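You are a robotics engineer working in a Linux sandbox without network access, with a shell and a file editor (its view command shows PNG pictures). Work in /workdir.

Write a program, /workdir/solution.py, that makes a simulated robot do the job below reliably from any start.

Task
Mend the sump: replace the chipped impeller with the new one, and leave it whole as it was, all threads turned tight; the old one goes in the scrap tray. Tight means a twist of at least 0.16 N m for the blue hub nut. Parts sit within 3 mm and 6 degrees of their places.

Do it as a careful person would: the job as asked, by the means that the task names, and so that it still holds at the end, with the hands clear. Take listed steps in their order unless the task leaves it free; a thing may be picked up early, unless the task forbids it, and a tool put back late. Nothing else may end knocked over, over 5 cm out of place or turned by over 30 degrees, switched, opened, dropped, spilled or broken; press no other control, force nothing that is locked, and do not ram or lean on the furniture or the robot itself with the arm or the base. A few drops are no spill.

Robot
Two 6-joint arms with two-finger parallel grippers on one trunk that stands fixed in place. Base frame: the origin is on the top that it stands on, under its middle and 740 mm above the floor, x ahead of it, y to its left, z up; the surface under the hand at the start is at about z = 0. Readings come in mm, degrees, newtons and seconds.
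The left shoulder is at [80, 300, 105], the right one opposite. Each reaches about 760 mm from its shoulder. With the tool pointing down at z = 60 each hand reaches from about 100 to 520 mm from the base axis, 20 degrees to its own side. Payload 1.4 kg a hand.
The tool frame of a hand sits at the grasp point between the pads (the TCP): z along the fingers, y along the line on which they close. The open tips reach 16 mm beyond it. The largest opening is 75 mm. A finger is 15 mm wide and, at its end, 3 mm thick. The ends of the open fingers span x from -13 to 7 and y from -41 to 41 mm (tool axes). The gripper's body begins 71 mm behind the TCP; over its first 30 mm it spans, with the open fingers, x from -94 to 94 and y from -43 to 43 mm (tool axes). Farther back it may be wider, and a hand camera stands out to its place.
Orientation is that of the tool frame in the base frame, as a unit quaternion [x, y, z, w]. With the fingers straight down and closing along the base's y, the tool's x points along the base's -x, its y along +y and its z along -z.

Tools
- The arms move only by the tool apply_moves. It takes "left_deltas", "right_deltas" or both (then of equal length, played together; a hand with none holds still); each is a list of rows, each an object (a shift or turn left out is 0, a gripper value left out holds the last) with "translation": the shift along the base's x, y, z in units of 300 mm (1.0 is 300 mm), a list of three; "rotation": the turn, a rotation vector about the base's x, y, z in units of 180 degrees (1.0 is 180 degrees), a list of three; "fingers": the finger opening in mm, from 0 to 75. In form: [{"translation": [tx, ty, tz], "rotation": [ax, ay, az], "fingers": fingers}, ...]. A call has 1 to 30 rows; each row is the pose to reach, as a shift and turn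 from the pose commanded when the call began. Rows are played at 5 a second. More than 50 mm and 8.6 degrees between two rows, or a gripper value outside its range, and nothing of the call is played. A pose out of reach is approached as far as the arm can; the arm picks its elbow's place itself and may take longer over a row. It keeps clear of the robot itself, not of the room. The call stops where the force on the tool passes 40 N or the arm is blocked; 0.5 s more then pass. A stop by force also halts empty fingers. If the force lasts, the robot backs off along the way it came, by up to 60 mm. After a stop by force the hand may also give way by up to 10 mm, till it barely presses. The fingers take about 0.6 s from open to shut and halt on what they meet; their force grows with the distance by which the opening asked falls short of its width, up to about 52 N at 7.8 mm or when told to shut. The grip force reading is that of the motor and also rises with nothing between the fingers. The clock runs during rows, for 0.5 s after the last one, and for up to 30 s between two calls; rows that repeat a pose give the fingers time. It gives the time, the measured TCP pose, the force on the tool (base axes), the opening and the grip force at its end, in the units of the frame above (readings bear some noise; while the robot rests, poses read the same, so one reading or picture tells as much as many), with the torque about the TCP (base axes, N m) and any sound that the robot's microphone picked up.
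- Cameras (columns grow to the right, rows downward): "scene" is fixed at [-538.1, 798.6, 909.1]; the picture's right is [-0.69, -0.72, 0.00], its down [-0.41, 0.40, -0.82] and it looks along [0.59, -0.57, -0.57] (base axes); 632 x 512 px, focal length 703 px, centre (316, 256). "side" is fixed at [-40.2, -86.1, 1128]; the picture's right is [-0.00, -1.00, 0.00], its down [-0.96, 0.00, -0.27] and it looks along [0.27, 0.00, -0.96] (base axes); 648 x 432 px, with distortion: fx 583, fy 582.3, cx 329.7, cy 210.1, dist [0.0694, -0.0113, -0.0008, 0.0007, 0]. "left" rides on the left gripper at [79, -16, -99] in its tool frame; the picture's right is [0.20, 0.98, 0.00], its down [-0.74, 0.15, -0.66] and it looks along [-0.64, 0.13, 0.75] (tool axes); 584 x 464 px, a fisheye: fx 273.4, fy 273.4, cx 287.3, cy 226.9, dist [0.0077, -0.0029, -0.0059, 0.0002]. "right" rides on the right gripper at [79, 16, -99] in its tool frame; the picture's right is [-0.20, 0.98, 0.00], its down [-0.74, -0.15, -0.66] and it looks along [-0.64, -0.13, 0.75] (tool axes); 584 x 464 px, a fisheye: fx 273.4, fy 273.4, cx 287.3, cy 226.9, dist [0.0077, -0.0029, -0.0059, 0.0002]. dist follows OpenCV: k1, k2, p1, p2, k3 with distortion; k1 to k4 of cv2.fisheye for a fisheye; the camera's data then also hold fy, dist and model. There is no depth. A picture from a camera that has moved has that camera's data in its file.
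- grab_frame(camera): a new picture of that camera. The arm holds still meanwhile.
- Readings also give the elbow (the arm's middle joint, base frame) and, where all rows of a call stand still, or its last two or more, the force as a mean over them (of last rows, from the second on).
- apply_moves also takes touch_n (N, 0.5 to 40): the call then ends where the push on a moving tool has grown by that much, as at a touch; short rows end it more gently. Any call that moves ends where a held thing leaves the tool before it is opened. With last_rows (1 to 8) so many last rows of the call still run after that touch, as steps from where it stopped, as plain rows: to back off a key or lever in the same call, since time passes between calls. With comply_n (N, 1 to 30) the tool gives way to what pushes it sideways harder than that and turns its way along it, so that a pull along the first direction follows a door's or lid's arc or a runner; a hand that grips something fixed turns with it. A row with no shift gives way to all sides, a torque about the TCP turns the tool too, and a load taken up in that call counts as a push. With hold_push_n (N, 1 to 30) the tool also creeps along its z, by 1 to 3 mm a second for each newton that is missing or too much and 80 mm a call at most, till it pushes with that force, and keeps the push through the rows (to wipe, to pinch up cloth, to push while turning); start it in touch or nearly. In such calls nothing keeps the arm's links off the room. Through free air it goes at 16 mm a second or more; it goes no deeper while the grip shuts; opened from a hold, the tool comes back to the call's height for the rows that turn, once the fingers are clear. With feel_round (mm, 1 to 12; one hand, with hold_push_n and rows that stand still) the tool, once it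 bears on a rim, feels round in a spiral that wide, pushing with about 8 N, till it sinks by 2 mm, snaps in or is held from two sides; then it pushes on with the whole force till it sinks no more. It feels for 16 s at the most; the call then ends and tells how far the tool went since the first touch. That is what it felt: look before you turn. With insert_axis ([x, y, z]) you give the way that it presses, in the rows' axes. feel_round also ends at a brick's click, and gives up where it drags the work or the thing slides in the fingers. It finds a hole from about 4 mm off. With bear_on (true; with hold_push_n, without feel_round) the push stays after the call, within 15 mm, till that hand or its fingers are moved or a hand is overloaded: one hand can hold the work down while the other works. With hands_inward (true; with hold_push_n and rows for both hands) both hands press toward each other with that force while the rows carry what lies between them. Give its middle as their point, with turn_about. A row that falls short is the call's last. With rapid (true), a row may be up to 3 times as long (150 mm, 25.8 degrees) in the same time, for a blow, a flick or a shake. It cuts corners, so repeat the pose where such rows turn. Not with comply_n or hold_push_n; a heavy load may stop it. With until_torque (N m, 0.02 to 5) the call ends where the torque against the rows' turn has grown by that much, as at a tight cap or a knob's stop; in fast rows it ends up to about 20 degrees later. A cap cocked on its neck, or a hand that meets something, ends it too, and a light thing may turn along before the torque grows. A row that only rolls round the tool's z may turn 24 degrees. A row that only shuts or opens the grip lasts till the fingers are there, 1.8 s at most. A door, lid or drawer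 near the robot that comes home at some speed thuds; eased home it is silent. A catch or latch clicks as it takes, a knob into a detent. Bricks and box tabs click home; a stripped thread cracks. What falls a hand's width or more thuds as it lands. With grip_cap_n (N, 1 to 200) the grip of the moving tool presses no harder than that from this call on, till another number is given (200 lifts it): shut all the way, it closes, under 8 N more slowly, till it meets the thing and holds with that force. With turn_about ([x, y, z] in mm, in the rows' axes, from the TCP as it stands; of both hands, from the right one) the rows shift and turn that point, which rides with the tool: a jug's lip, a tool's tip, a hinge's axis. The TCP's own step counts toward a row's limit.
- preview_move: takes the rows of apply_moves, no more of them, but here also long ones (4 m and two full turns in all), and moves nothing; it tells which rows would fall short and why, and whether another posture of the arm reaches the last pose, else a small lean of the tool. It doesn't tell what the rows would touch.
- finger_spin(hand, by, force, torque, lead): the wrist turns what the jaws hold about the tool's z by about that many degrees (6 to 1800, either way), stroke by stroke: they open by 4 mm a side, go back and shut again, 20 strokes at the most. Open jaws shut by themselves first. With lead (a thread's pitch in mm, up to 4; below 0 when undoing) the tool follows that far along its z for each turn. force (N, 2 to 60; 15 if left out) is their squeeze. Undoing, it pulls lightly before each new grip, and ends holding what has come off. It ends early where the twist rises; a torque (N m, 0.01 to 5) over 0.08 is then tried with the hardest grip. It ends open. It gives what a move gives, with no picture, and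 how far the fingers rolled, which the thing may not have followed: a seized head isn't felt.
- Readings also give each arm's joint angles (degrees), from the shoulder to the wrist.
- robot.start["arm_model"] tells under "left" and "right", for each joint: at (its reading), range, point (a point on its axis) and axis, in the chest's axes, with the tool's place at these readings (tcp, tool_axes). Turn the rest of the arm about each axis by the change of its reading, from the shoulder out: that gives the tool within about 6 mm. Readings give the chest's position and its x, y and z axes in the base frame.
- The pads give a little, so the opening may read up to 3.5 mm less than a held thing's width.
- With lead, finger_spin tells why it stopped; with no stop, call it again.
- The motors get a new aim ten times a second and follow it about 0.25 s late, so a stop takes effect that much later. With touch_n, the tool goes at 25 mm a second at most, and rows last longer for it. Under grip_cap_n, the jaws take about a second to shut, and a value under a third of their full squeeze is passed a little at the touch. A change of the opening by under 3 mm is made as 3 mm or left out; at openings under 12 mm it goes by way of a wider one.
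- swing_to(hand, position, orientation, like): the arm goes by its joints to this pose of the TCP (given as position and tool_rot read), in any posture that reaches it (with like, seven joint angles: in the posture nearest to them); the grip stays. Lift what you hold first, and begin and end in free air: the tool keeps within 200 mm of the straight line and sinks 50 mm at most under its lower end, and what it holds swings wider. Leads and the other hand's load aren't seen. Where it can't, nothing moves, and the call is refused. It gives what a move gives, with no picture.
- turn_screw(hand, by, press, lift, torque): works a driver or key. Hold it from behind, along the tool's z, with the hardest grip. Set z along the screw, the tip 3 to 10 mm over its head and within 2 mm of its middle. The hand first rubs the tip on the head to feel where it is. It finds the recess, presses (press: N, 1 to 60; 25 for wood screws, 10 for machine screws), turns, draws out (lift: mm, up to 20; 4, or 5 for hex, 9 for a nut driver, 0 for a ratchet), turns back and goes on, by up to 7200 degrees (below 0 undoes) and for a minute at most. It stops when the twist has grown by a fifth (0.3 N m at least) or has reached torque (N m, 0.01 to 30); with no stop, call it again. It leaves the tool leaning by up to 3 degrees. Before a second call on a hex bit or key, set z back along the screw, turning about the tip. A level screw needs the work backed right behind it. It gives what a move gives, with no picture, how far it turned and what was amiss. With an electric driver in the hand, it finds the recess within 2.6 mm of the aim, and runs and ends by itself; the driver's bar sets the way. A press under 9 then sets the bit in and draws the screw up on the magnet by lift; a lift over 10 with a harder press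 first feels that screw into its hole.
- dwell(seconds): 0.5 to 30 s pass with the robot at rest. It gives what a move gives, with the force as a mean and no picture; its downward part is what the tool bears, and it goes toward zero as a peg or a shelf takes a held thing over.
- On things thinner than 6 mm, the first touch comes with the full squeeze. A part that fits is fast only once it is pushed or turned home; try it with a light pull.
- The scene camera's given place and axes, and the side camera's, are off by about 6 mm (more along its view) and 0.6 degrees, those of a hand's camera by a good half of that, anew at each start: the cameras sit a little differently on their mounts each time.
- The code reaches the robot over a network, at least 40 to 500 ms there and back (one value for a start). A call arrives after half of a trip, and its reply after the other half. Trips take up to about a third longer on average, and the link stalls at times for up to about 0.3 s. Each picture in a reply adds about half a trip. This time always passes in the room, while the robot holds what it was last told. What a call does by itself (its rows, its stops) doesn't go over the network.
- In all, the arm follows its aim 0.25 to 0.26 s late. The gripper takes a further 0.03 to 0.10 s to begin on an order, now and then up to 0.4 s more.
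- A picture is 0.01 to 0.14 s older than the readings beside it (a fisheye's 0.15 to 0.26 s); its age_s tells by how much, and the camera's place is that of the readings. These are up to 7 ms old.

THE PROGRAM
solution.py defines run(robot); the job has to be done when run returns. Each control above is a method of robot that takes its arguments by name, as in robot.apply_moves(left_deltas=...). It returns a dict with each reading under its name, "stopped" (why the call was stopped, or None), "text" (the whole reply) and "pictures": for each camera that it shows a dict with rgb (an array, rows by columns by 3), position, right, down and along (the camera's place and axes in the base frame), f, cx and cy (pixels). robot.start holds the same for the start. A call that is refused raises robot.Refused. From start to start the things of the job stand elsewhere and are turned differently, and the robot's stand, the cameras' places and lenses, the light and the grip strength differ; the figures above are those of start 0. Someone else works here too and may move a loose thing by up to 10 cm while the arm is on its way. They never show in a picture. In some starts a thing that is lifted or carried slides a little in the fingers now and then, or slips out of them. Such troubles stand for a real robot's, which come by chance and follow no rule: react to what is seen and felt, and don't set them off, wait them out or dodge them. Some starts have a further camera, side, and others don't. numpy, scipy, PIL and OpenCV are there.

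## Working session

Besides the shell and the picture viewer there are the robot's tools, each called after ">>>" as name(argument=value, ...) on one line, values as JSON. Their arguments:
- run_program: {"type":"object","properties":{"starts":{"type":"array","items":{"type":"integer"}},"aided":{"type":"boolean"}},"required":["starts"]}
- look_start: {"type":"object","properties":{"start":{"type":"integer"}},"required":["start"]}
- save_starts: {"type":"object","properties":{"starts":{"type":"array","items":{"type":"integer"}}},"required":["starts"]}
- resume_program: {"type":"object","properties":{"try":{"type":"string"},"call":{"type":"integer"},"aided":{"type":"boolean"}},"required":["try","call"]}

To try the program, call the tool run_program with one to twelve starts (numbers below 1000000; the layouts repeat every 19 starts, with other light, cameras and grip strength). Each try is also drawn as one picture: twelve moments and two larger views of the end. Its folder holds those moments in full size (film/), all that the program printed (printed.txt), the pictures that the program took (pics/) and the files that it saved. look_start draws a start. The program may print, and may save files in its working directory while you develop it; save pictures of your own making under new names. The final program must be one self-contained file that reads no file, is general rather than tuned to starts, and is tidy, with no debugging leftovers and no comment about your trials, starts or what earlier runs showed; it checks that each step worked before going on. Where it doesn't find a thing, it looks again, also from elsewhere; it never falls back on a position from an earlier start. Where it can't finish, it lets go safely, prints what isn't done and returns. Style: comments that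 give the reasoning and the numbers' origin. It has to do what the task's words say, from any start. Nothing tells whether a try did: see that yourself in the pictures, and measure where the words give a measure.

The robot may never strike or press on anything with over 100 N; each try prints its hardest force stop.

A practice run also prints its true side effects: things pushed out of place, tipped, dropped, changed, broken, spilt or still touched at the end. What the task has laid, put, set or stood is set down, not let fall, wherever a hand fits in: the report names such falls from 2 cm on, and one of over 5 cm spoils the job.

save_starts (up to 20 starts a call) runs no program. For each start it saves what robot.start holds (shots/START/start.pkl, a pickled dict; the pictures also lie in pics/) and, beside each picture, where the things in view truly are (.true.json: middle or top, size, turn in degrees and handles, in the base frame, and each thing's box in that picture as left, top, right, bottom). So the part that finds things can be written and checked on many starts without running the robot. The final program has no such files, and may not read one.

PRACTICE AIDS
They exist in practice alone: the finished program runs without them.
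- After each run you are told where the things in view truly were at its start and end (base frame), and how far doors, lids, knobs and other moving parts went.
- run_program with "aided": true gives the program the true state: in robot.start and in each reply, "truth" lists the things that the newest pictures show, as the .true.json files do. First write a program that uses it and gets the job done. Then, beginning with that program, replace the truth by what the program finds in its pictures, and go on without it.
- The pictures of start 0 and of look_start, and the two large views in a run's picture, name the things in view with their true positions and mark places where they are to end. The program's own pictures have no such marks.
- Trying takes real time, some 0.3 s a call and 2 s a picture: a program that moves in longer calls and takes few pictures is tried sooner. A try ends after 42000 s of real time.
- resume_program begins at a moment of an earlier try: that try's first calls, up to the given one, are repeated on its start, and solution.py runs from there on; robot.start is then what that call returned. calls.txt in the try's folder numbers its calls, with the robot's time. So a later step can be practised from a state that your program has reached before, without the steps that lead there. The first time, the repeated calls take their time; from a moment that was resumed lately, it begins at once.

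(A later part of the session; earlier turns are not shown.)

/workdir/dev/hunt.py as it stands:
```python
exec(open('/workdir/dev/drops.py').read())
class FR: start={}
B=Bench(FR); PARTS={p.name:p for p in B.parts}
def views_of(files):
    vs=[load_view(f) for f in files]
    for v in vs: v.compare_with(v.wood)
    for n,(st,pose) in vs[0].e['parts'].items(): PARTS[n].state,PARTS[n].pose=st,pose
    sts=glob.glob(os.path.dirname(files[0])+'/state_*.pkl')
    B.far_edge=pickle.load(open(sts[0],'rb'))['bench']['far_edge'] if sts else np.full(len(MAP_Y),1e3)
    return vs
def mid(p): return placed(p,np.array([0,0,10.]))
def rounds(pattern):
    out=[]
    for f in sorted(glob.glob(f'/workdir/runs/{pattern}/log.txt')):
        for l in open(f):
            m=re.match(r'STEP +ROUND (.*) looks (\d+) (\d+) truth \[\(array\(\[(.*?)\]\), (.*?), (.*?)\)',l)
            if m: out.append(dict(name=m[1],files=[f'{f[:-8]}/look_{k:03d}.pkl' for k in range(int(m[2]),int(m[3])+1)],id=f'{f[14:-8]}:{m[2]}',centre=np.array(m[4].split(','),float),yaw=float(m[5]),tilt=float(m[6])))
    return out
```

```bash
cd /workdir; cat src/p4_bench.py
```

```text
# ---------------------------------------------------------------------------------------------
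# The bench: where things are, and where there is room
# ---------------------------------------------------------------------------------------------

CELL = 3
MAP_X, MAP_Y = np.arange(-420, 391, CELL), np.arange(-600, 601, CELL)
MAP = lattice(MAP_X, MAP_Y, [0.0]).reshape(len(MAP_X), len(MAP_Y), 3)
CLUTTER_TOP = 45  # the other jobs' things that lie about are lower than this
LEAFLET_TOP = 265


def cells(points):
    """The map's rows and columns under these points."""
    return tuple(np.clip(np.int32(np.round((points[..., k] - axis[0]) / CELL)), 0, len(axis) - 1)
                 for k, axis in enumerate((MAP_X, MAP_Y)))


def steepness(view, points):
    """The sine of the angle under which the camera looks down on points."""
    rays = view.eye[:3, 3] - points
    return rays[..., 2] / np.linalg.norm(rays, axis=-1)


def spread_out(view, mask, height):
    """The pixels that show the map's cells at some height, and which cells are in good sight."""
    points = MAP + (0, 0, height)
    pixels = view.pixels(placed(inverse(view.eye), points))
    return pixels, (steepness(view, points) > 0.4) & (sample(mask, pixels) == 0)


def wood_in(views):
    """The table's colour: the median of all that lies about the sump, which is mostly bare."""
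    about = (np.abs(MAP - (-60, 0, 0)) < (170, 280, 1)).all(-1) & (np.abs(MAP).max(-1) > 120)
    spreads = [(view.image, *spread_out(view, view.mask, 0)) for view in views]
    return np.median(np.vstack([sample(image, pixels)[seen & about]
                                for image, pixels, seen in spreads]), 0) + 4


def colour_map(view, mask, height):
    """For each colour the map's cells that show it; under 'any' all that are in sight."""
    pixels, seen = spread_out(view, mask, height)
    warmth, tint, light = np.moveaxis(sample(view.shades, pixels), -1, 0)
    # White has a warmth of -0.22, the greys -0.4, the nut's blue -2 and brown +0.45.
    grey = seen & (warmth < -0.11) & (warmth > -1.1) & (np.abs(tint) < 0.15)
    beige = seen & (warmth > -0.11) & (warmth < 0.2) & (np.abs(tint) < 0.1)
    return {'any': seen,
            'wood': beige & (light > -0.8),
            'white': grey & (light > -0.9),
            'slate': grey & (light < -0.3),
            'blue': seen & (warmth < -1.3),
            'brown': seen & (warmth > 0.25) & (tint > -0.2) & (light < -0.3),
            'red': seen & (warmth > 0.3) & (tint < -0.35)}


def likely_poses(part, maps, allowed):
    """The three poses in which the part's footprint has most of its colour, and wood around."""
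    coloured, wooden, seen = (np.float32(np.sum([colours[key] for colours in maps], 0))
                              for key in (part.colour, 'wood', 'any'))
    layers = coloured / np.maximum(seen, 1), np.minimum(wooden, 1), np.minimum(seen, 1)
    reach = int((part.reach + 24) / CELL)
    span = np.arange(-reach, reach + 1) * CELL
    patch = lattice(span, span, [0]).reshape(len(span), len(span), 3)
    yaws = [0] if part.round else np.arange(0, 180, 5)

    def share(layer, zone):
        return cv2.filter2D(layer, -1, np.float32(zone / zone.sum()), borderType=0)

    merits = []
    for yaw in yaws:
        distance = part.distance(patch, upright((0, 0, 0), yaw))
        inside, border = distance < -2, (distance > 6) & (distance < 20)
        # What is out of sight counts half.
        merits.append(share(layers[0] + (1 - layers[2]) / 2, inside)
                      * share(layers[1] + (1 - layers[2]) / 2, border) * allowed)
    merit, turned = np.max(merits, 0), np.argmax(merits, 0)
    for _ in range(3):
        peak = np.unravel_index(merit.argmax(), merit.shape)
        if merit[peak] > 0.3:
            yield upright(MAP[peak], yaws[turned[peak]])
        merit[np.linalg.norm(MAP - MAP[peak], axis=-1) < 30] = 0


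class Bench:
    """The robot's newest readings, and all that is known of the things before it."""

    def __init__(self, robot):
        self.robot, self.reply = robot, robot.start
        # At these grip heights the fingertips, 5.5 mm further down, stay 4 mm or more over the
        # spray arm under the nut, the screen's disc and an impeller's vanes.
        self.nut = Part('hub nut', nut_shape, 'blue', upright((0, 0, 115)), 33, 12, 17)
        self.arm = Part('spray arm', spray_arm_shape, 'slate', upright((0, 0, 94), -90),
                        41.3, 11, 18, core=(132, 0))
        self.screen = Part('filter screen', screen_shape, 'white', upright((0, 0, 72)), 37, 14, 82)
        on_shaft = upright((*SHAFT, 47))
        self.old = Part('chipped impeller', impeller_shape(BROWN), 'brown', on_shaft, 14.8, 17, 24)
        self.new = Part('new impeller', impeller_shape(WHITE), 'white', on_shaft, 14.8, 17, 24)
        self.tray = Part('scrap tray', tray_shape, 'red', np.eye(4), 0, 0, 8, core=(52, 42))
        self.new.state = self.tray.state = 'lost'
        self.stack = [self.nut, self.arm, self.screen]
        self.parts = self.stack + [self.old, self.new, self.tray]
        self.bare = np.ones(MAP.shape[:2], bool)  # the cells with nothing unknown on them
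        self.clutter = np.full(MAP.shape[:2], 1e3)  # the distance to the nearest other cell
        self.far_edge = np.full(len(MAP_Y), 1e3)

    def call(self, control, **arguments):
        self.reply = getattr(self.robot, control)(**arguments)
        return self.reply

    def heard(self, sound):
        return any(row.startswith('heard') and sound in row
                   for row in self.reply['text'].splitlines())

    def shape(self, eye):
        """The sump as it stands now. Parts that have play only hide things."""
        hiding = [placed(part.pose, solid) for part in self.stack for solid in part.solids
                  if part.aboard and part.pose[2, 3] > RIM_TOP]
        return [(NO_EDGES, hiding)] + sump_layers(eye, closed=self.screen.aboard)

    def hidden(self, view, but=None):
        """The view's mask with the sump and the known parts drawn in, but for one of them."""
        solids = [solid for _, solids in sump_layers(view.eye[:3, 3], True) for solid in solids]
        solids += [placed(part.pose, solid) for part in self.parts for solid in part.solids
                   if part is not but and part.at_rest]
        return view.covered(view.mask, solids, inverse(view.eye))

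    def hidden_over(self, view, part, pose):
        """The view's mask with all that stands over a part at this pose."""
        height, camera = pose[2, 3], inverse(view.eye)
        solids = [] if height > POST_TOP - 10 else post_solids(height + 20)
        solids += [TUB] if height < 30 else []
        for other in self.stack:
            if other is not part and other.aboard and other.pose[2, 3] > max(height, RIM_TOP):
                solids += [placed(other.pose, solid) for solid in other.solids]
        mask = view.covered(view.mask, solids, camera)
        if on_sump(pose) and height < RIM_TOP - 8 and not part.wide:  # it shows only within the rim
            mask |= 1 - view.covered(0 * mask, [rings((78, RIM_TOP - 2))], camera)
        return mask

    def inspect(self, part, view):
        """Fits a part that lies on or in the sump, near its last pose; None if it is not there."""
        pivot = part.pose[:3, 3]
        mask = self.hidden_over(view, part, part.pose)
        slant = 2 if part.wide else 0.3
        spread = [1, 1, 3, slant, slant, 0.01 if part.round else 3]
        matches = []
        for turn in [0] if part.round else range(-90, 90, 6):  # the spray arm spins freely
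            match = Match(view, view.eye, part.shape, turned(part.pose, turn), mask)
            match.seek(lattice([0], [0], np.arange(-4, 13), [0], [0],
                               [0] if part.round else np.arange(-3, 3.1, 0.5)), pivot, 2)
            matches.append(match.fit(spread, pivot))
        best = max(matches, key=lambda match: match.count)
        # The screen's holes can mislead that search, so the seat itself is always tried, too.
        for pose in best.pose, part.pose:
            match = Match(view, view.eye, part.shape, upright(part.seat[:3, 3], yaw_of(pose)), mask)
            best = max(best, match.fit(spread, pivot), key=lambda match: match.count)
        return best.pose if best.share > 0.5 and best.count >= 15 else None

    def find(self, part, views, within=1e3):
        """Looks for a part on the table, that far around its last place; True if it is found."""
        masks = [self.hidden(view, part) for view in views]
        maps = [colour_map(view, mask, 8) for view, mask in zip(views, masks)]
        allowed = np.linalg.norm((MAP - part.pose[:3, 3])[..., :2], axis=-1) < within
        ways = np.arange(-15, 16, 3)
        turns = (0, 90) if part is self.tray else (0,)  # the tray is almost square
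        spread = [5, 5, 2.5, 0.4, 0.4, 0.01 if part.round else 5]
        matches = []
        guesses = likely_poses(part, maps, allowed & (MAP[..., 0] < self.far_edge))
        for guess in itertools.chain([part.pose] * (part.state == 'loose'), guesses):
            for view, mask, colours in zip(views, masks, maps):
                for turn in turns if colours['any'][cells(guess[:3, 3])] or len(views) == 1 else []:
                    match = Match(view, view.eye, part.shape, turned(guess, turn), mask)
                    match.seek(lattice(ways, ways), guess[:3, 3], 3)
                    matches.append(match.fit(spread, match.pose[:3, 3], (7, 5, 3, 2, 2)))
            if any(match.good for match in matches):
                best = max(matches, key=lambda match: match.count * match.share)
                # Looks tell a round part's turn not at all and the others' only by half turns.
                turn = wrapped(2 * (yaw_of(best.pose) - yaw_of(part.pose))) / 2
                yaw = yaw_of(part.pose) + (0 if part.round else turn)
                part.pose, part.state = upright(best.pose[:3, 3], yaw), 'loose'
                self.mark(part.distance(MAP, part.pose) < 12, True)  # it is no longer unknown
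                return True
        return False

    def neighbours(self, part, within):
        """The loose parts on the table that lie this near to a part."""
        return [other for other in self.parts
                if other is not part and other.state == 'loose' and not other.aboard
                and other.distance(placed(part.pose, part.underside), other.pose).min() < within]

    def in_tray(self, view):
        """Whether a view shows the tray's floor red, with a third or more of a brown disc on it."""
        colours = colour_map(view, view.mask, 12)
        floor = self.tray.distance(MAP, self.tray.pose) < -7
        brown, red, seen = (colours[key][floor].sum() for key in ('brown', 'red', 'any'))
        return brown > np.pi * (self.old.radius / CELL) ** 2 / 3 and brown + red > 0.6 * seen

    def chart(self, views, untouched):
        """Maps the bare table: what looks like wood and hangs together.

        Seen aslant, a white wall in the shade passes for wood, so only the steeper views count.
        """
        maps = [colour_map(view, self.hidden(view), 0) for view in views]
        steep = np.array([steepness(view, MAP) * colours['any']
                          for view, colours in zip(views, maps)])
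        wooden = np.array([colours['wood'] for colours in maps])
        bare = np.uint8((wooden & (steep > steep.max(0) - 0.1)).any(0))
        bare = cv2.morphologyEx(cv2.medianBlur(bare, 3), cv2.MORPH_OPEN, np.ones((5, 5)))
        patches = cv2.connectedComponents(bare)[1]
        bare = patches == np.bincount(patches[patches > 0]).argmax()
        if untouched:
            # Beyond the sump, what covers more table than the tray could is a standing leaflet.
            depth = 165 // CELL
            covered = minimum_filter1d(~bare, depth, axis=0, origin=-(depth // 2), mode='nearest')
            edge = np.where(covered & (MAP[..., 0] > 110), MAP[..., 0], MAP_X[-1]).min(0)
            self.far_edge = minimum_filter1d(edge, 21)  # 30 mm longer at each end, to be safe
        self.bare = bare & (np.abs(MAP[..., 1]) < 550)  # what lies on it must be wholly on the map
        self.mark(np.abs(MAP).max(-1) < 112, True)  # the sump is reckoned with by its shape

    def chart_round(self, part, pose, views):
        """Takes a part that was found, and the wood that steep views show round it, for bare."""
        wooden = np.any([colour_map(view, self.hidden(view), 0)['wood']
                         & (steepness(view, MAP) > 0.75) for view in views], 0)
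        wooden = cv2.morphologyEx(np.uint8(wooden), cv2.MORPH_OPEN, np.ones((5, 5))) > 0
        self.mark(part.distance(MAP, pose) < np.where(wooden, 80, 12), True)

    def mark(self, zone, bare):
        self.bare[zone] = bare
        self.clutter = CELL * cv2.distanceTransform(np.uint8(self.bare), cv2.DIST_L2, 5)

    def is_free(self, part, pose, view):
        """Whether a new view shows the part's place bare. What lies there is put on the map."""
        colours = colour_map(view, self.hidden(view), 0)
        taken = cv2.erode(np.uint8(colours['any'] & ~colours['wood']), np.ones((3, 3))) > 0
        distance = part.distance(MAP, pose)
        if (taken & (distance < 0)).sum() < 4:
            return True
        self.mark(taken & (distance < 50), False)
        return False

    def room(self, points, without=()):
        """How far each point is from the things on the bench (but for the table itself)."""
        x, y, z = np.moveaxis(points, -1, 0)
        out = np.hypot(x, y)
        rows, columns = cells(points)
        # Each thing is given by the distance from its footprint and by its height.
        things = [(self.clutter[rows, columns], CLUTTER_TOP),
                  (np.maximum(np.abs(x), np.abs(y)) - 100, 7),  # the plate with its bolts
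                  (out - RIM_RADIUS, 46), (np.abs(out - 85) - 4, RIM_TOP),  # the tub
                  (np.hypot(x, y + SHAFT[1]) - 21, 68),  # the debris cup
                  (out - POST_RADIUS, POST_TOP), (out - STUD_RADIUS, STUD_TOP)]
        for part in self.parts:
            if part.at_rest and part not in without:
                corners = placed(part.pose, part.corners)
                level = upright(corners.mean(0), bearing_of(part.pose[:3, 0]))
                aside, top = part.distance(points, level), corners[:, 2].max()
                if part is self.tray:  # its floor and its walls
                    things += [(aside, 4), (np.abs(aside + 5) - 5, top)]
                elif part is self.screen and part.state != 'fallen':  # its disc and its hub
                    things += [(aside, top - 19), (aside + 63, top)]
                else:
                    things.append((aside, top + 2))
        # A leaflet leans back by 20 degrees; it gets 10 mm more, as its place is roughly known.
        things.append(((self.far_edge[columns] - 10 - x) * 0.94 + z * 0.34, LEAFLET_TOP + 10))
        return np.min([np.maximum(aside, z - top) for aside, top in things], 0)
```

View /workdir/runs/044_start606/film.png

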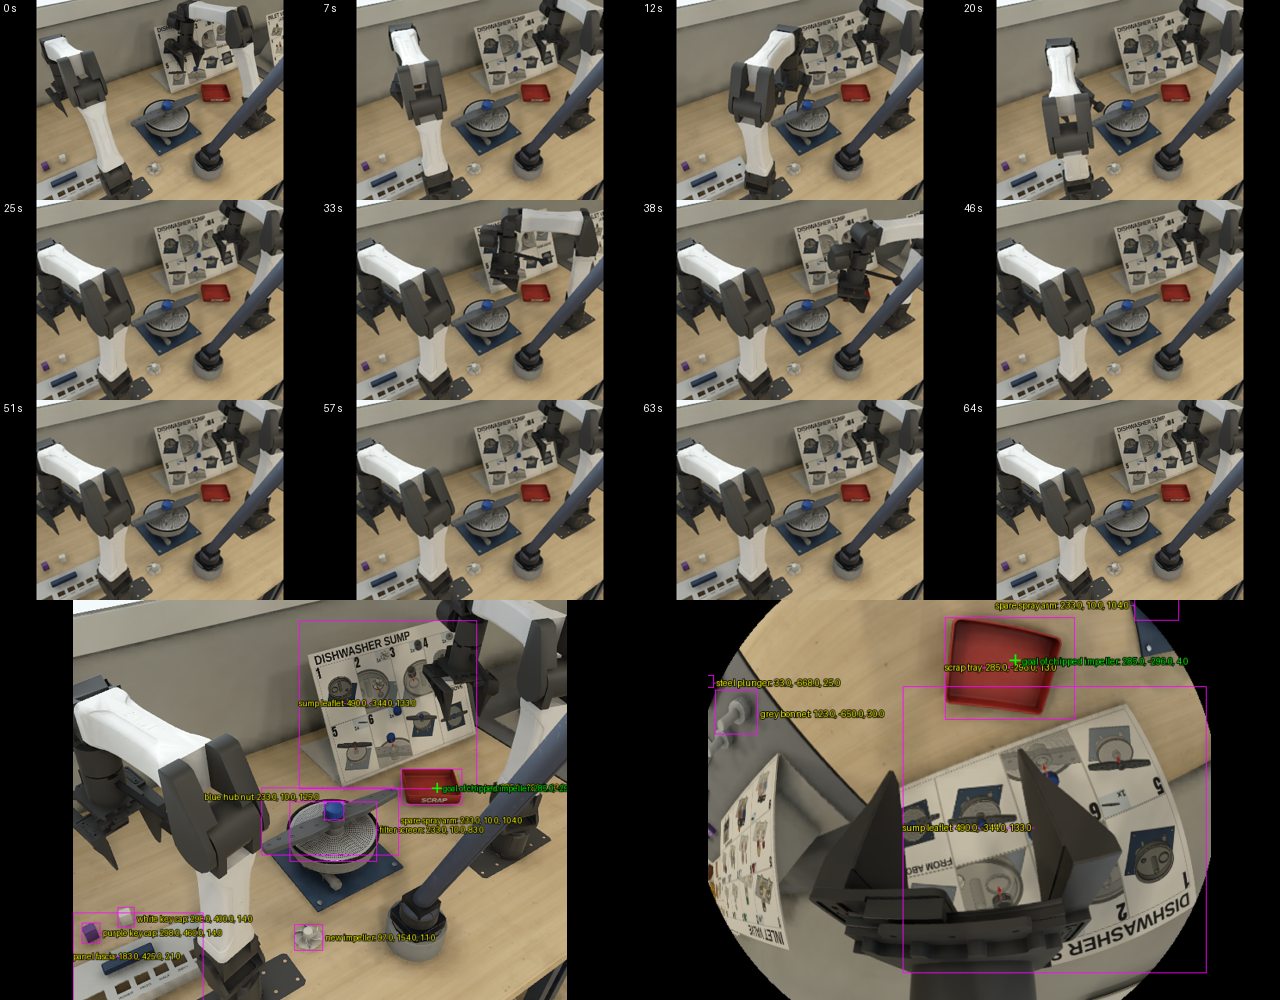

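View /workdir/runs/044_start607/film.png

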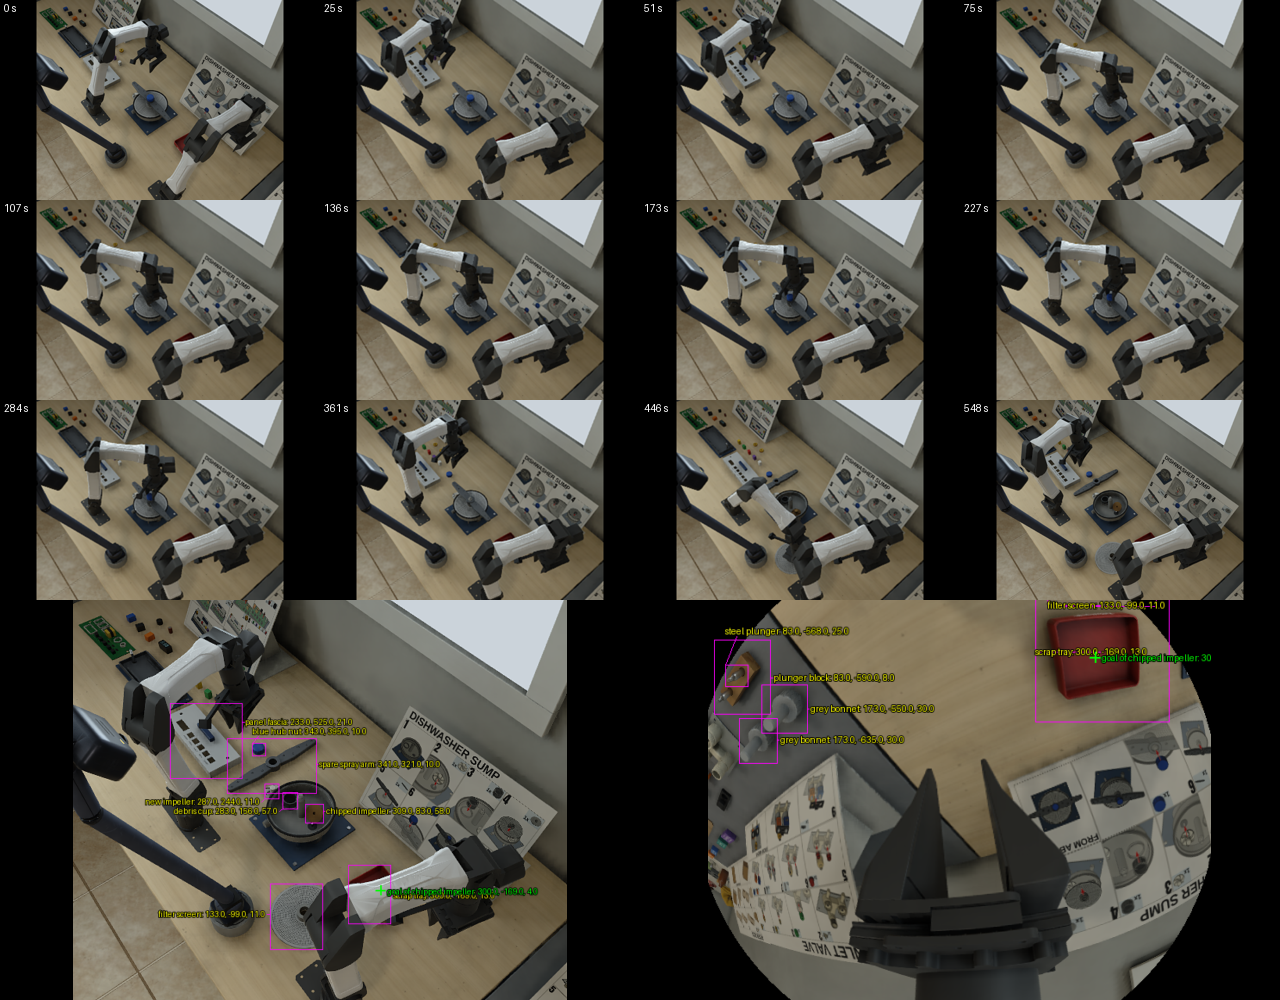

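```bash
cd /workdir; cat src/p5_hand.py
```

```text
# ---------------------------------------------------------------------------------------------
# A hand: its calibration and its moves
# ---------------------------------------------------------------------------------------------

GRIP = 45  # firm enough that a part does not pivot between the pads when it meets the post
GAP = 14  # by so much the fingers open wider than a hub
COLUMN_RADIUS = 65  # of the robot's mast and of the arms' feet
MOST_LAG = 1.4  # degrees that a command may lead a joint: thrice its friction, or about 7 N
JOINT_STIFFNESS = np.radians([80, 80, 80, 10, 10, 10])  # N m for each degree


class Hand:
    def __init__(self, bench, name):
        self.bench, self.name = bench, name
        self.side = 1 if name == 'left' else -1
        self.chain = Chain(bench.robot.start, name)
        self.offsets = np.zeros(6)  # the true joint angles less the readings
        self.origin = np.array([280.0, 0, 0])  # the sump in the base frame: ahead, till it is seen
        self.sightings = []
        self.aim = self.joints  # the joint angles last commanded
        self.lag = np.zeros(6)  # by how much the soft joints trail the command in free air
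        self.held, self.in_hand = None, None  # a part, and its pose in the tool's frame
        self.width = 0  # of that part between the pads
        self.wood = None
        self.mount = camera_mount(name)
        self.find_mount(View(bench.robot.start['pictures'][name]))

    # Readings

    def reading(self, key):
        return np.array(self.bench.reply[f'{self.name}_{key}'], float)

    @property
    def joints(self):
        return self.reading('joint angles')[Chain.MOVING]

    @property
    def opening(self):
        return float(self.reading('grip_width'))

    @property
    def pose(self):
        return frame(-self.origin) @ self.chain.forward(self.joints + self.offsets)[0]

    @property
    def foot(self):
        return self.chain.points[0] * (1, 1, 0) - self.origin

    def polar(self, place):
        """The bearing and the distance of a place from the arm's foot."""
        return bearing_of(place - self.foot), np.hypot(*(place - self.foot)[:2])

    # Seeing

    def find_mount(self, view):
        """The camera sits some millimetres off its place; the fingers in its picture tell how."""
        edges, eye = finger_edges(self.opening), self.mount[:3, 3]
        match = Match(view, self.mount, lambda _: [(edges, [])], np.eye(4), view.blind)
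        match.seek(lattice(*[np.arange(-8, 8.1)] * 3), eye, 2.5)
        if match.fit([3, 3, 3, 0.25, 0.25, 0.25], eye, (4, 3, 2, 2)).share > 0.6:
            self.mount = inverse(match.pose) @ self.mount

    def look(self):
        """Takes a picture, and from it the pose of the held part and the hand's own."""
        self.bench.call('dwell', seconds=0.5)  # a picture is up to a quarter of a second old
        view = View(self.bench.robot.grab_frame(camera=self.name)['pictures'][self.name])
        view.mask = view.covered(view.blind, hand_solids(self.opening), inverse(self.mount))
        self.check_hold()
        if self.held:
            if self.in_hand[2, 2] < -0.8:  # its top faces the hand
                self.see_held(view)
            view.mask = view.covered(view.mask, self.held.solids,
                                     inverse(self.mount) @ self.in_hand)
        view.sighted = self.see_sump(view)
        view.eye = self.pose @ self.mount
        if self.wood is not None:
            view.compare_with(self.wood)
        return view

    def see_held(self, view):
        """The pads centre a round hub and square it; it may still slide along them, or spin."""
        part = self.held
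        spread = [3, 0.5, 3, 0.3, 3 if part.wide else 0.7, 0.01 if part.round else 3]
        height = self.held_pose[2, 3]
        post = post_solids(height + 5) if on_sump(self.held_pose) and height < POST_TOP else []
        mask = view.covered(view.mask, post, inverse(self.pose @ self.mount))
        matches = []
        pitches = (0, -4, 4, -8, 8, -12, 12, -16, 16) if part.wide else (0,)
        for turn, pitch in itertools.product((0,) if part.round else (0, -5, 5, -10, 10), pitches):
            guess = stepped(turned(self.in_hand, turn), np.r_[0, 0, 0, 0, pitch, 0], PADS)
            match = Match(view, self.mount, part.shape, guess, mask)
            match.seek(lattice(np.arange(-9, 9.1), [0], np.arange(-7, 9.1), [0], [-1.3, 0, 1.3],
                               [0] if part.round else [-2, -1, 0, 1, 2]), PADS, 2)
            matches.append(match.fit(spread, PADS))
        best = max(matches, key=lambda match: match.count * match.share)
        if best.share > 0.5:
            self.in_hand = best.pose
            if part is self.bench.screen:
                spun = screen_spin(view, inverse(self.mount) @ best.pose, mask)
                self.in_hand = turned(best.pose, spun)

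    def see_sump(self, view):
        self.calibrate()
        tool = self.pose
        match = Match(view, tool @ self.mount, self.bench.shape, np.eye(4), view.mask)
        if len(self.sightings) < 3:
            # Uncalibrated, the hand may be 6 degrees off, and the sump's place is open at first.
            rim = np.array([0, 0, RIM_TOP])
            for reach, pace in ([] if self.sightings else [(204, 6)]) + [(45, 3), (12, 2)]:
                ways = np.arange(-reach, reach + 1, pace)
                heights = [-10, 0, 10] if pace < 6 else [0]
                match.seek(lattice(ways, ways, heights), rim, 1 + pace / 2)
                if pace < 6:
                    match.seek(lattice([0], [0], [0], *[np.arange(-6, 6.1, 1.5)] * 3),
                               placed(match.pose, rim), 3)
            match.fit([15] * 3 + [3] * 3, tool[:3, 3], (10, 7, 5, 3, 2, 2))
        else:
            match.fit([3] * 3 + [0.5] * 3, tool[:3, 3], (7, 5, 3, 2, 2))
        if match.share < 0.55 or match.count < (25 if len(self.sightings) >= 3 else 80):
            return False
        doubt = np.linalg.inv(match.weight + np.diag([1e-3] * 3 + [1e-2] * 3))
        self.sightings.append((self.joints, inverse(match.pose) @ tool, doubt))
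        self.calibrate()
        return True

    def calibrate(self):
        """Fits the joints' offsets and the sump's place to the sightings.

        Fixed offsets leave errors that grow with the change of posture, so a sighting counts
        for less the more its posture differs from the present one.
        """
        prior = np.diag(1 / np.square([1.5] * 6 + [300, 300, 3]))
        for _ in range(4 if self.sightings else 0):
            normal, pull = prior.copy(), -prior @ np.r_[self.offsets, 0, 0, self.origin[2]]
            for joints, seen, doubt in self.sightings:
                pose, slope = self.chain.forward(joints + self.offsets)
                error = step(frame(-self.origin) @ pose, seen)
                slope = np.hstack([slope, -np.eye(6, 3)])
                apart = np.linalg.norm((joints - self.joints) * [1, 1, 1, 1, 1, 0.5])
                noise = np.repeat([0.15 + 0.03 * apart, 0.04 + 0.005 * apart], 3)
                weight = np.linalg.inv(doubt + np.diag(noise ** 2))
                normal += slope.T @ weight @ slope
                pull += slope.T @ weight @ error
            change = np.linalg.solve(normal, pull)
            self.offsets, self.origin = self.offsets + change[:6], self.origin + change[6:]

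    # Reach

    def joints_for(self, pose, margin=3):
        """The readings at which the hand has a pose; None if a joint would be near its end."""
        joints = self.chain.backward(frame(self.origin) @ pose)
        if joints is None:
            return None
        joints = joints - self.offsets
        low, high = self.chain.limits.T
        return joints if np.all((joints > low + margin) & (joints < high - margin)) else None

    def leaning(self, pose):
        """The pose, leaning outward as little as it must: the wrist cannot point down up high."""
        across = heading(self.polar(pose[:3, 3])[0] - 90)
        for lean in range(0, 40, 2):
            leaned = stepped(pose, np.r_[0, 0, 0, across * lean])
            if self.joints_for(leaned, 2) is not None:
                return leaned
        return None

    def from_robot(self, points):
        """How far points are from the mast and the arms' feet. The robot guards only its hands."""
        foot = self.chain.points[0, :2]
        columns = np.array([foot, (0, 0), foot * (1, -1)]) - self.origin[:2]
        return np.linalg.norm(points[:, None, :2] - columns, axis=-1).min(1) - COLUMN_RADIUS

    def allows(self, route, *poses):
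        """Whether the robot finds a route, and then these poses, clear of its own body."""
        if route is None:
            return False
        poses = route[::-3][::-1] + [self.leaning(pose) for pose in poses]
        if any(pose is None for pose in poses):
            return False
        rows = self.rows([self.aim_at(pose) for pose in poses[-30:]])
        reply = self.bench.robot.preview_move(**{f'{self.name}_deltas': rows})
        return 'fall short' not in reply['text']

    # Moving

    def rows(self, aims):
        start = self.chain.forward(self.aim)[0]
        steps = [step(start, self.chain.forward(aim)[0]) for aim in aims]
        return [{'translation': list(by[:3] / 300), 'rotation': list(by[3:] / 180)} for by in steps]

    def play(self, aims, pace=35, fingers=None, **options):
        """Commands the joints through these angles, by at most pace mm and 7.5 degrees a row."""
        fine = [self.aim]
        low, high = self.chain.limits.T
        for aim in np.clip(aims, low + 0.3, high - 0.3):
            by = step(*(self.chain.forward(joints)[0] for joints in (fine[-1], aim)))
            count = 1 + int(max(np.linalg.norm(by[:3]) / pace, np.linalg.norm(by[3:]) / 7.5))
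            fine += list(np.linspace(fine[-1], aim, count + 1)[1:])
        for first in range(1, len(fine), 30):
            chunk = fine[first:first + 30]
            rows = self.rows(chunk)
            if fingers is not None:
                rows = [dict(row, fingers=fingers) for row in rows]
            reply = self.bench.call('apply_moves', **{f'{self.name}_deltas': rows}, **options)
            stopped, short = reply['stopped'], 'out of reach' in reply['text']
            # After a stop or at the end of its reach the robot aims at where it is.
            self.aim = self.joints if stopped or short else chunk[-1]
            self.check_hold()
            if stopped and 'torque' in stopped and 'until_torque' in options:
                return False
            if stopped or short and np.abs(chunk[-1] - self.aim).max() > 2 * MOST_LAG:
                raise Mishap(f'the {self.name} hand was stopped')
        return True

    def aim_at(self, pose):
        joints = None if pose is None else self.joints_for(pose, 0.5)
        if joints is None:
            raise Mishap(f'a place is beyond the {self.name} hand')
        return joints

    def follow(self, poses, **options):
        return self.play([self.aim_at(pose) + self.lag for pose in poses], **options)

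    def slide(self, goal, pace=15, **options):
        """Moves in a straight line."""
        start = self.pose
        by = step(start, goal)
        shares = np.linspace(0, 1, 2 + int(np.linalg.norm(by[:3]) / pace))[1:]
        self.follow([self.leaning(stepped(start, by * share)) for share in shares], **options)

    def settle(self, goal, tolerance):
        """Nudges the hand in free air till it is level with the goal within the tolerance."""
        goal = self.leaning(goal)
        wanted = self.aim_at(goal)
        for _ in range(8):
            error = step(self.pose, goal)
            if np.hypot(*error[:2]) < tolerance and abs(error[2]) < 1.5:
                self.lag = np.clip(self.aim - self.joints, -MOST_LAG / 2, MOST_LAG / 2)
                return
            lead = self.aim - wanted + 0.7 * (wanted - self.joints)
            self.play([wanted + np.clip(lead, -MOST_LAG, MOST_LAG)])

    def route(self, start, goal, part=None, in_hand=None):
        """Poses that lead round the arm's foot from start to goal, over whatever is in the way."""
        (bearing, out), (end_bearing, end_out) = self.polar(start[:3, 3]), self.polar(goal[:3, 3])
        swing = end_bearing - bearing
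        roll, end_roll = wrapped(yaw_of(start) - bearing), wrapped(yaw_of(goal) - end_bearing)
        turn = swing + end_roll - roll
        # What is left of the turn is the change of tilt, taken in the tool's own axes.
        tilting = Rotation.from_matrix((spin(z=turn) @ start[:3, :3]).T @ goal[:3, :3]).as_rotvec()
        length = np.hypot(np.radians(swing) * max(out, end_out), end_out - out)
        points = hand_points(self.opening)
        carried = placed(in_hand, np.vstack([part.underside, part.corners])) if part else points[:1]
        points = np.vstack([points, carried])
        # What has been pushed close to the robot may still be taken away from there.
        nearest = min(self.from_robot(placed(start, carried)).min() - 8, 0)

        def at(share, height):
            place = self.foot + heading(bearing + swing * share) * (out + (end_out - out) * share)
            axes = spin(z=turn * share) @ start[:3, :3] @ spin(*np.degrees(tilting) * share)
            return self.leaning(frame((*place[:2], height), axes))

        def clear(pose):
            where = placed(pose, points)
            return where[:, 2].min() > CLUTTER_TOP and self.bench.room(where, [part]).min() > 8

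        shares = np.linspace(0, 1, 2 + int(max(length / 22, abs(turn) / 7)))
        heights = []
        for share in shares:
            height = start[2, 3] + (goal[2, 3] - start[2, 3]) * share
            while (pose := at(share, height)) is not None and not clear(pose):
                height += 6
            if pose is None or self.from_robot(placed(pose, carried)).min() < nearest:
                return None
            heights.append(height)
        # The arm cuts corners, so it climbs two steps early and sinks two steps late.
        return [at(share, max(heights[max(k - 2, 0):k + 3])) for k, share in enumerate(shares)]

    def travel(self, goal, fingers=None):
        poses = self.route(self.pose, goal, self.held, self.in_hand)
        if poses is None:
            raise Mishap(f'the {self.name} hand finds no clear way')
        self.lag = np.zeros(6)  # it is mostly friction, and so holds only nearby
        self.follow(poses + [self.leaning(goal)], fingers=fingers)

    def press(self, start, force):
        """Pushes up or down on what is held fast, from the command start at which it rested.

        The joints are springs. Each is wound up by its share of the force, so that the wrist
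        puts no bending on the part, as a command that is merely shifted would.
        """
        lever = np.degrees(self.chain.forward(self.joints)[1][2]) / 1000
        self.play([start + force * lever / JOINT_STIFFNESS], pace=6)

    def relax(self):
        """Takes the command back to where the hand is, so that it stays put when it lets go."""
        self.play([self.joints + self.lag])

    def lower(self, goal):
        """Sinks to about the goal till something stops it, and tells how far above it that was.

        Friction drowns a light touch in the force reading; the hand's falling behind shows it.
        """
        for depth in (5, 9, 13):
            self.slide(raised(goal, -depth), pace=8)
            height = step(goal, self.pose)[2]
            if height + depth > 3.5:
                break
        return height

    def feel_in(self, goal):
        """Rubs the held part on what it stands on, in a spiral, till it drops over it.

        The command lies 7 mm deeper, for a push of about 3 N. Friction keeps the part up to 5 mm
        inside the commanded circle.
        """
        start = self.pose
        middle = frame((*goal[:2, 3], start[2, 3] - 7), goal[:3, :3])
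        spiral = np.linspace(1, 9, 224)[:, None] * heading(45 * np.arange(224))
        for asides in np.split(spiral, 16):
            self.follow([self.leaning(frame(aside) @ middle) for aside in asides])
            if step(start, self.pose)[2] < -3:
                return True
        return False

    def comes_up(self):
        """Pulls upward with some 4 N, and tells whether the held part follows."""
        self.relax()
        start, rest = self.pose, self.aim
        self.follow([self.leaning(raised(start, 11))])
        if step(start, self.pose)[2] > 5:
            return True
        self.play([rest])
        return False

    # Gripping

    def set_fingers(self, opening, force=GRIP):
        self.play([self.aim] * 2, fingers=opening, grip_cap_n=force)

    def take(self, part, force=GRIP, width=None):
        self.width = width or part.hub
        self.set_fingers(0, force)
        if abs(self.opening - self.width) > 2.5:
            self.set_fingers(self.width + GAP)
            raise Mishap(f'the fingers missed the {part.name}')
        # The pads have centred the hub between them.
        in_hand = inverse(self.pose) @ part.pose
        in_hand[1, 3] -= placed(in_hand, np.array([0, 0, part.grip_height]))[1]
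        self.held, self.in_hand, part.state = part, in_hand, 'held'

    def let_go(self, state):
        part, pose = self.held, self.held_pose
        part.pose, part.state, self.held = upright(pose[:3, 3], yaw_of(pose)), state, None
        self.set_fingers(self.width + GAP)

    def check_hold(self):
        """Fingers that have lost their part run shut, or onto the post."""
        part, told = self.held, self.bench.reply['text']
        if part and (self.opening < 0.7 * self.width or 'left the tool' in told):
            self.let_go('lost')
            raise Mishap(f'the {part.name} slipped out of the {self.name} hand')

    def carrying(self, pose):
        """The tool's pose at which the held part has this pose."""
        return pose @ inverse(self.in_hand)

    @property
    def held_pose(self):
        return self.pose @ self.in_hand
```

```bash
cd /workdir; cat src/dev.py; cat dev/planoff.py; cat runs/044_start606/calls.txt | tail -32 | cut -c1-220; ls runs/044_start606 runs/044_start607
```

```text
# ---- development hooks (not part of the final program) ----
import pickle, time, traceback
np.set_printoptions(suppress=True, linewidth=250, precision=2)
_log = open('log.txt', 'w', buffering=1)
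def log(*a): print(*a, file=_log)
_moves = []
_t0 = time.time(); _previews = [0]
class _Kill(Exception): pass
def _guard():
    if time.time() - _t0 > 7000 or _previews[0] > 2500: raise _Kill('dev guard')
_call = Bench.call
def _logged_call(self, control, **kw):
    r = _call(self, control, **kw); self.ncall = getattr(self, 'ncall', 0) + 1
    extra = [l for l in r['text'].split('\n') if not (l.startswith(('left_', 'right_', 'chest', 't:', 'head pan', 'stops so far')) or 'joints allow' in l)]
    if extra: log('   !!', r['t'], [e.split('; the commanded')[0].split('(the readings')[0] for e in extra])
    _guard()
    return r
Bench.call = _logged_call
_play = Hand.play
def _logged_play(self, aims, *a, **kw):
    q0, a0 = self.joints, self.aim
    try: return _play(self, aims, *a, **kw)
    finally:
        import sys
        f = sys._getframe(1); names = []
        while f and len(names) < 3:
            if not f.f_code.co_name.startswith(('_', '<', 'follow')): names.append(f.f_code.co_name)
            f = f.f_back
        T = self.pose; r = self.bench.reply
        hp = (T @ self.in_hand) if self.held else None
        tr = [(t['centre'], t['yaw'], t['tilt']) for t in r.get('truth') or [] if self.held and 'centre' in t and t['name'].endswith(self.held.name)]
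        log(f"{r['t']:.0f}", self.name[0], '<'.join(names), T[:3, 3].round(1), f'yaw {yaw_of(T):.0f} tilt {180-slant_of(T):.1f}', 'F', self.reading('wrist_force'), 'T', self.reading('torque'), 'w', self.opening,
            '' if hp is None else f'part {hp[:3,3].round(1)} sl {slant_of(hp):.1f}', *tr)
        _moves.append(dict(hand=self.name, t=r['t'], by=names, q0=q0, a0=a0, aims=np.array(aims), aim=self.aim, q=self.joints, F=self.reading('wrist_force'), T=self.reading('torque'), p=self.reading('position'), held=self.held and self.held.name, stopped=r['stopped']))
Hand.play = _logged_play
_fit = Match.fit
_fits = []
def _logged_fit(self, *a, **kw):
    p0 = self.pose; _fit(self, *a, **kw)
    _fits.append(f'{getattr(self.shape, "__name__", "?")}:{self.share:.2f}/{self.count} d{step(p0, self.pose).round(1)}'); return self
Match.fit = _logged_fit
_vinit = View.__init__
def _v(self, pic): _vinit(self, pic); self.pic = pic
View.__init__ = _v
_look = Hand.look; _n = [0]
def _logged_look(self):
    _n[0] += 1; before = dict(offsets=self.offsets.copy(), origin=self.origin.copy(), in_hand=self.in_hand, n=len(self.sightings))
    if _fits: log('     fits', *_fits); _fits.clear()
    v = _look(self)
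    pic = dict(v.pic); pic['rgb'] = cv2.imencode('.png', np.asarray(pic['rgb']))[1]
    pickle.dump(dict(pic=pic, hand=self.name, q=self.joints, w=self.opening, mount=self.mount, eye=v.eye, before=before, offsets=self.offsets, origin=self.origin, sighted=v.sighted,
                     sighting=self.sightings[-1] if v.sighted else None, held=self.held and self.held.name, in_hand=self.in_hand, wood=self.wood, truth=self.bench.reply.get('truth'),
                     parts={p.name: (p.state, p.pose) for p in self.bench.parts}), open(f'look_{_n[0]:03d}.pkl', 'wb'))
    log(f'  LOOK {_n[0]}', self.name[0], v.sighted, *_fits, 'S', self.origin.round(1), '' if not self.held else f'inhand {self.in_hand[:3,3].round(1)}'); _fits.clear()
    return v
Hand.look = _logged_look
_run = run
def run(robot):
    t0 = time.time()
    try: _run(robot)
    except Exception: log(traceback.format_exc()); print(traceback.format_exc()[-600:])
    pickle.dump((_moves, {k: robot.start[k] for k in ('arm_model', 'chest position', 'chest axes') if k in robot.start}), open('moves.pkl', 'wb'))
    log('real', time.time() - t0, 'cpu', time.process_time())
_carry = Planner.carry
def _logged_carry(self, part, goals, *a):
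    t = time.process_time(); w = _carry(self, part, goals, *a)
    if w is None: log('  PLAN', part.name, None); return w
    T0, T1 = part.pose @ inverse(w.grip), w.goal @ inverse(w.grip)
    log('  PLAN', part.name, w.hand.name, 'from', part.pose[:3, 3].round(), 'to', w.goal[:3, 3].round(), f'yaws {yaw_of(T0):.0f} {yaw_of(T1):.0f} tilt {180 - slant_of(T0):.0f} cpu {time.process_time() - t:.1f}', *a)
    return w
Planner.carry = _logged_carry
_find = Bench.find
def _logged_find(self, part, views, **kw):
    ok = _find(self, part, views, **kw); log('  FIND', part.name, ok, part.pose[:3, 3].round(1), f'yaw {yaw_of(part.pose):.1f}', *_fits[-2:]); _fits.clear(); return ok
Bench.find = _logged_find
_allows = Hand.allows
def _logged_allows(self, route, *poses):
    _previews[0] += 1; _guard(); ok = _allows(self, route, *poses)
    pose = poses[0] if poses else route and route[-1]
    if not ok: log('  refused', self.name, None if pose is None else (pose[:3, 3].round(), f'yaw {yaw_of(pose):.0f} tilt {180-slant_of(pose):.0f}'), 'no route' if route is None else '')
    return ok
Hand.allows = _logged_allows
_inspect = Bench.inspect
def _logged_inspect(self, part, view):
    n = len(_fits); p = _inspect(self, part, view); best = max(_fits[n:], key=lambda f: int(f.split('/')[1].split()[0])); del _fits[n:]
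    log('  INSPECT', part.name, None if p is None else step(part.seat, p).round(1), best); return p
Bench.inspect = _logged_inspect
_see_held = Hand.see_held
def _logged_see_held(self, view):
    n = len(_fits); ok = _see_held(self, view); best = max(_fits[n:], key=lambda f: int(f.split('/')[1].split()[0])); _fits[n:] = [best]; return ok
Hand.see_held = _logged_see_held
def _traced(name):
    f = getattr(Job, name)
    def g(self, *a, **kw):
        log(f"STEP {self.bench.reply['t']:.0f} c{getattr(self.bench, 'ncall', 0)}", name, *[x.name for x in a if hasattr(x, 'name')])
        r = f(self, *a, **kw)
        if name in ('snap_on', 'slip_on', 'start_nut'): log('STEP   ->', r)
        return r
    setattr(Job, name, g)
for _name in 'begin empty search take_off scrap put_on finish snap_on slip_on start_nut tighten_nut stand_down'.split(): _traced(_name)
_advance = Job.advance
def _logged_advance(self):
    _dump(self)
    try: _advance(self)
    except Exception as e: log(f"STEP {self.bench.reply['t']:.0f} !!!!", type(e).__name__, e); raise
Job.advance = _logged_advance

_feel = Hand.feel_in
def _logged_feel(self, goal):
    log('STEP   feel'); r = _feel(self, goal); log('STEP   feel ->', r); return r
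Hand.feel_in = _logged_feel
def _dump(job):
    b = job.bench
    if not job.begun: pickle.dump(dict(b.robot.start), open('start.pkl', 'wb')); return
    pickle.dump(dict(job={k: v for k, v in vars(job).items() if isinstance(v, (bool, int, float, str))},
        bench={k: np.float32(v) if v.dtype == float else v for k, v in vars(b).items() if isinstance(v, np.ndarray)}, parts={p.name: (p.state, p.pose) for p in b.parts},
        berths={p.name: v for p, v in job.planner.berths.items()},
        hands=[{k: (v.name if isinstance(v, Part) else v) for k, v in vars(h).items() if k not in ('bench', 'chain')} for h in job.hands]), open(f"state_{b.reply['t']:.0f}.pkl", 'wb'))
def _restore(job, run, t):
    s = pickle.load(open(f'/workdir/runs/{run}/state_{t}.pkl', 'rb')); b = job.bench; named = {p.name: p for p in b.parts}
    vars(job).update(s['job']); vars(b).update(s['bench'])
    for n, (st, pose) in s['parts'].items(): named[n].state, named[n].pose = st, pose
    job.planner.berths = {named[n]: v for n, v in s['berths'].items()}
    for h, d in zip(job.hands, s['hands']): vars(h).update(d); h.held = named.get(d['held'])
RESUME = None
_init = Job.__init__
def _resumed_init(self, robot):
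    if not RESUME: return _init(self, robot)
    class R:
        start = pickle.load(open(f'/workdir/runs/{RESUME[0]}/start.pkl', 'rb'))
    _init(self, R); self.bench.robot, self.bench.reply = robot, robot.start; _restore(self, *RESUME)
Job.__init__ = _resumed_init
# offline planning from a dumped state; previews always pass
exec(open('/workdir/dev/hunt.py').read())
def job_at(run,t):
    class R:
        start=pickle.load(open(f'/workdir/runs/{run}/start.pkl','rb'))
        def preview_move(**k): return {'text':''}
    job=Job(R); s=pickle.load(open(f'/workdir/runs/{run}/state_{t}.pkl','rb')); b=job.bench; named={p.name:p for p in b.parts}
    vars(job).update(s['job']); vars(b).update(s['bench'])
    for n,(st,pose) in s['parts'].items(): named[n].state,named[n].pose=st,pose
    job.planner.berths={named[n]:v for n,v in s['berths'].items()}
    b.reply=dict(b.reply)
    for h,d in zip(job.hands,s['hands']):
        vars(h).update(d); h.held=named.get(d['held']); q=np.zeros(7); q[Chain.MOVING]=h.aim; b.reply[f'{h.name}_joint angles']=q
    return job
def pretend(job,part,way):
    h=way.hand; tool=raised(part.pose@inverse(way.grip),job.planner.lift_from(part,part.pose))
    q=np.zeros(7); q[Chain.MOVING]=h.joints_for(tool); h.aim=q[Chain.MOVING]; job.bench.reply[f'{h.name}_joint angles']=q; job.bench.reply[f'{h.name}_grip_width']=way.width
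    h.held,h.in_hand,h.width,part.state=part,way.grip,way.width,'held'
23 34.2 s grab_frame
24 37.1 s apply_moves
25 38.3 s dwell
26 38.4 s grab_frame
27 41.5 s apply_moves
28 42.7 s dwell
29 42.8 s grab_frame
30 45.6 s apply_moves
31 46.8 s dwell
32 46.9 s grab_frame
33 48.5 s preview_move
34 48.8 s preview_move
35 49.2 s preview_move
36 49.5 s preview_move
37 50.5 s preview_move
38 51.0 s preview_move
39 51.7 s preview_move
40 52.4 s preview_move
41 53.2 s preview_move
42 54.6 s preview_move
43 55.6 s preview_move
44 57.3 s preview_move
45 57.6 s preview_move
46 57.9 s preview_move
47 58.2 s preview_move
48 59.2 s preview_move
49 59.8 s preview_move
50 60.3 s preview_move
51 61.2 s preview_move
52 62.0 s preview_move
53 63.3 s preview_move
54 64.2 s preview_move
runs/044_start606:
calls.txt
film
film.png
pics
printed.txt
solution.py

runs/044_start607:
calls.txt
film
film.png
pics
printed.txt
solution.py
```

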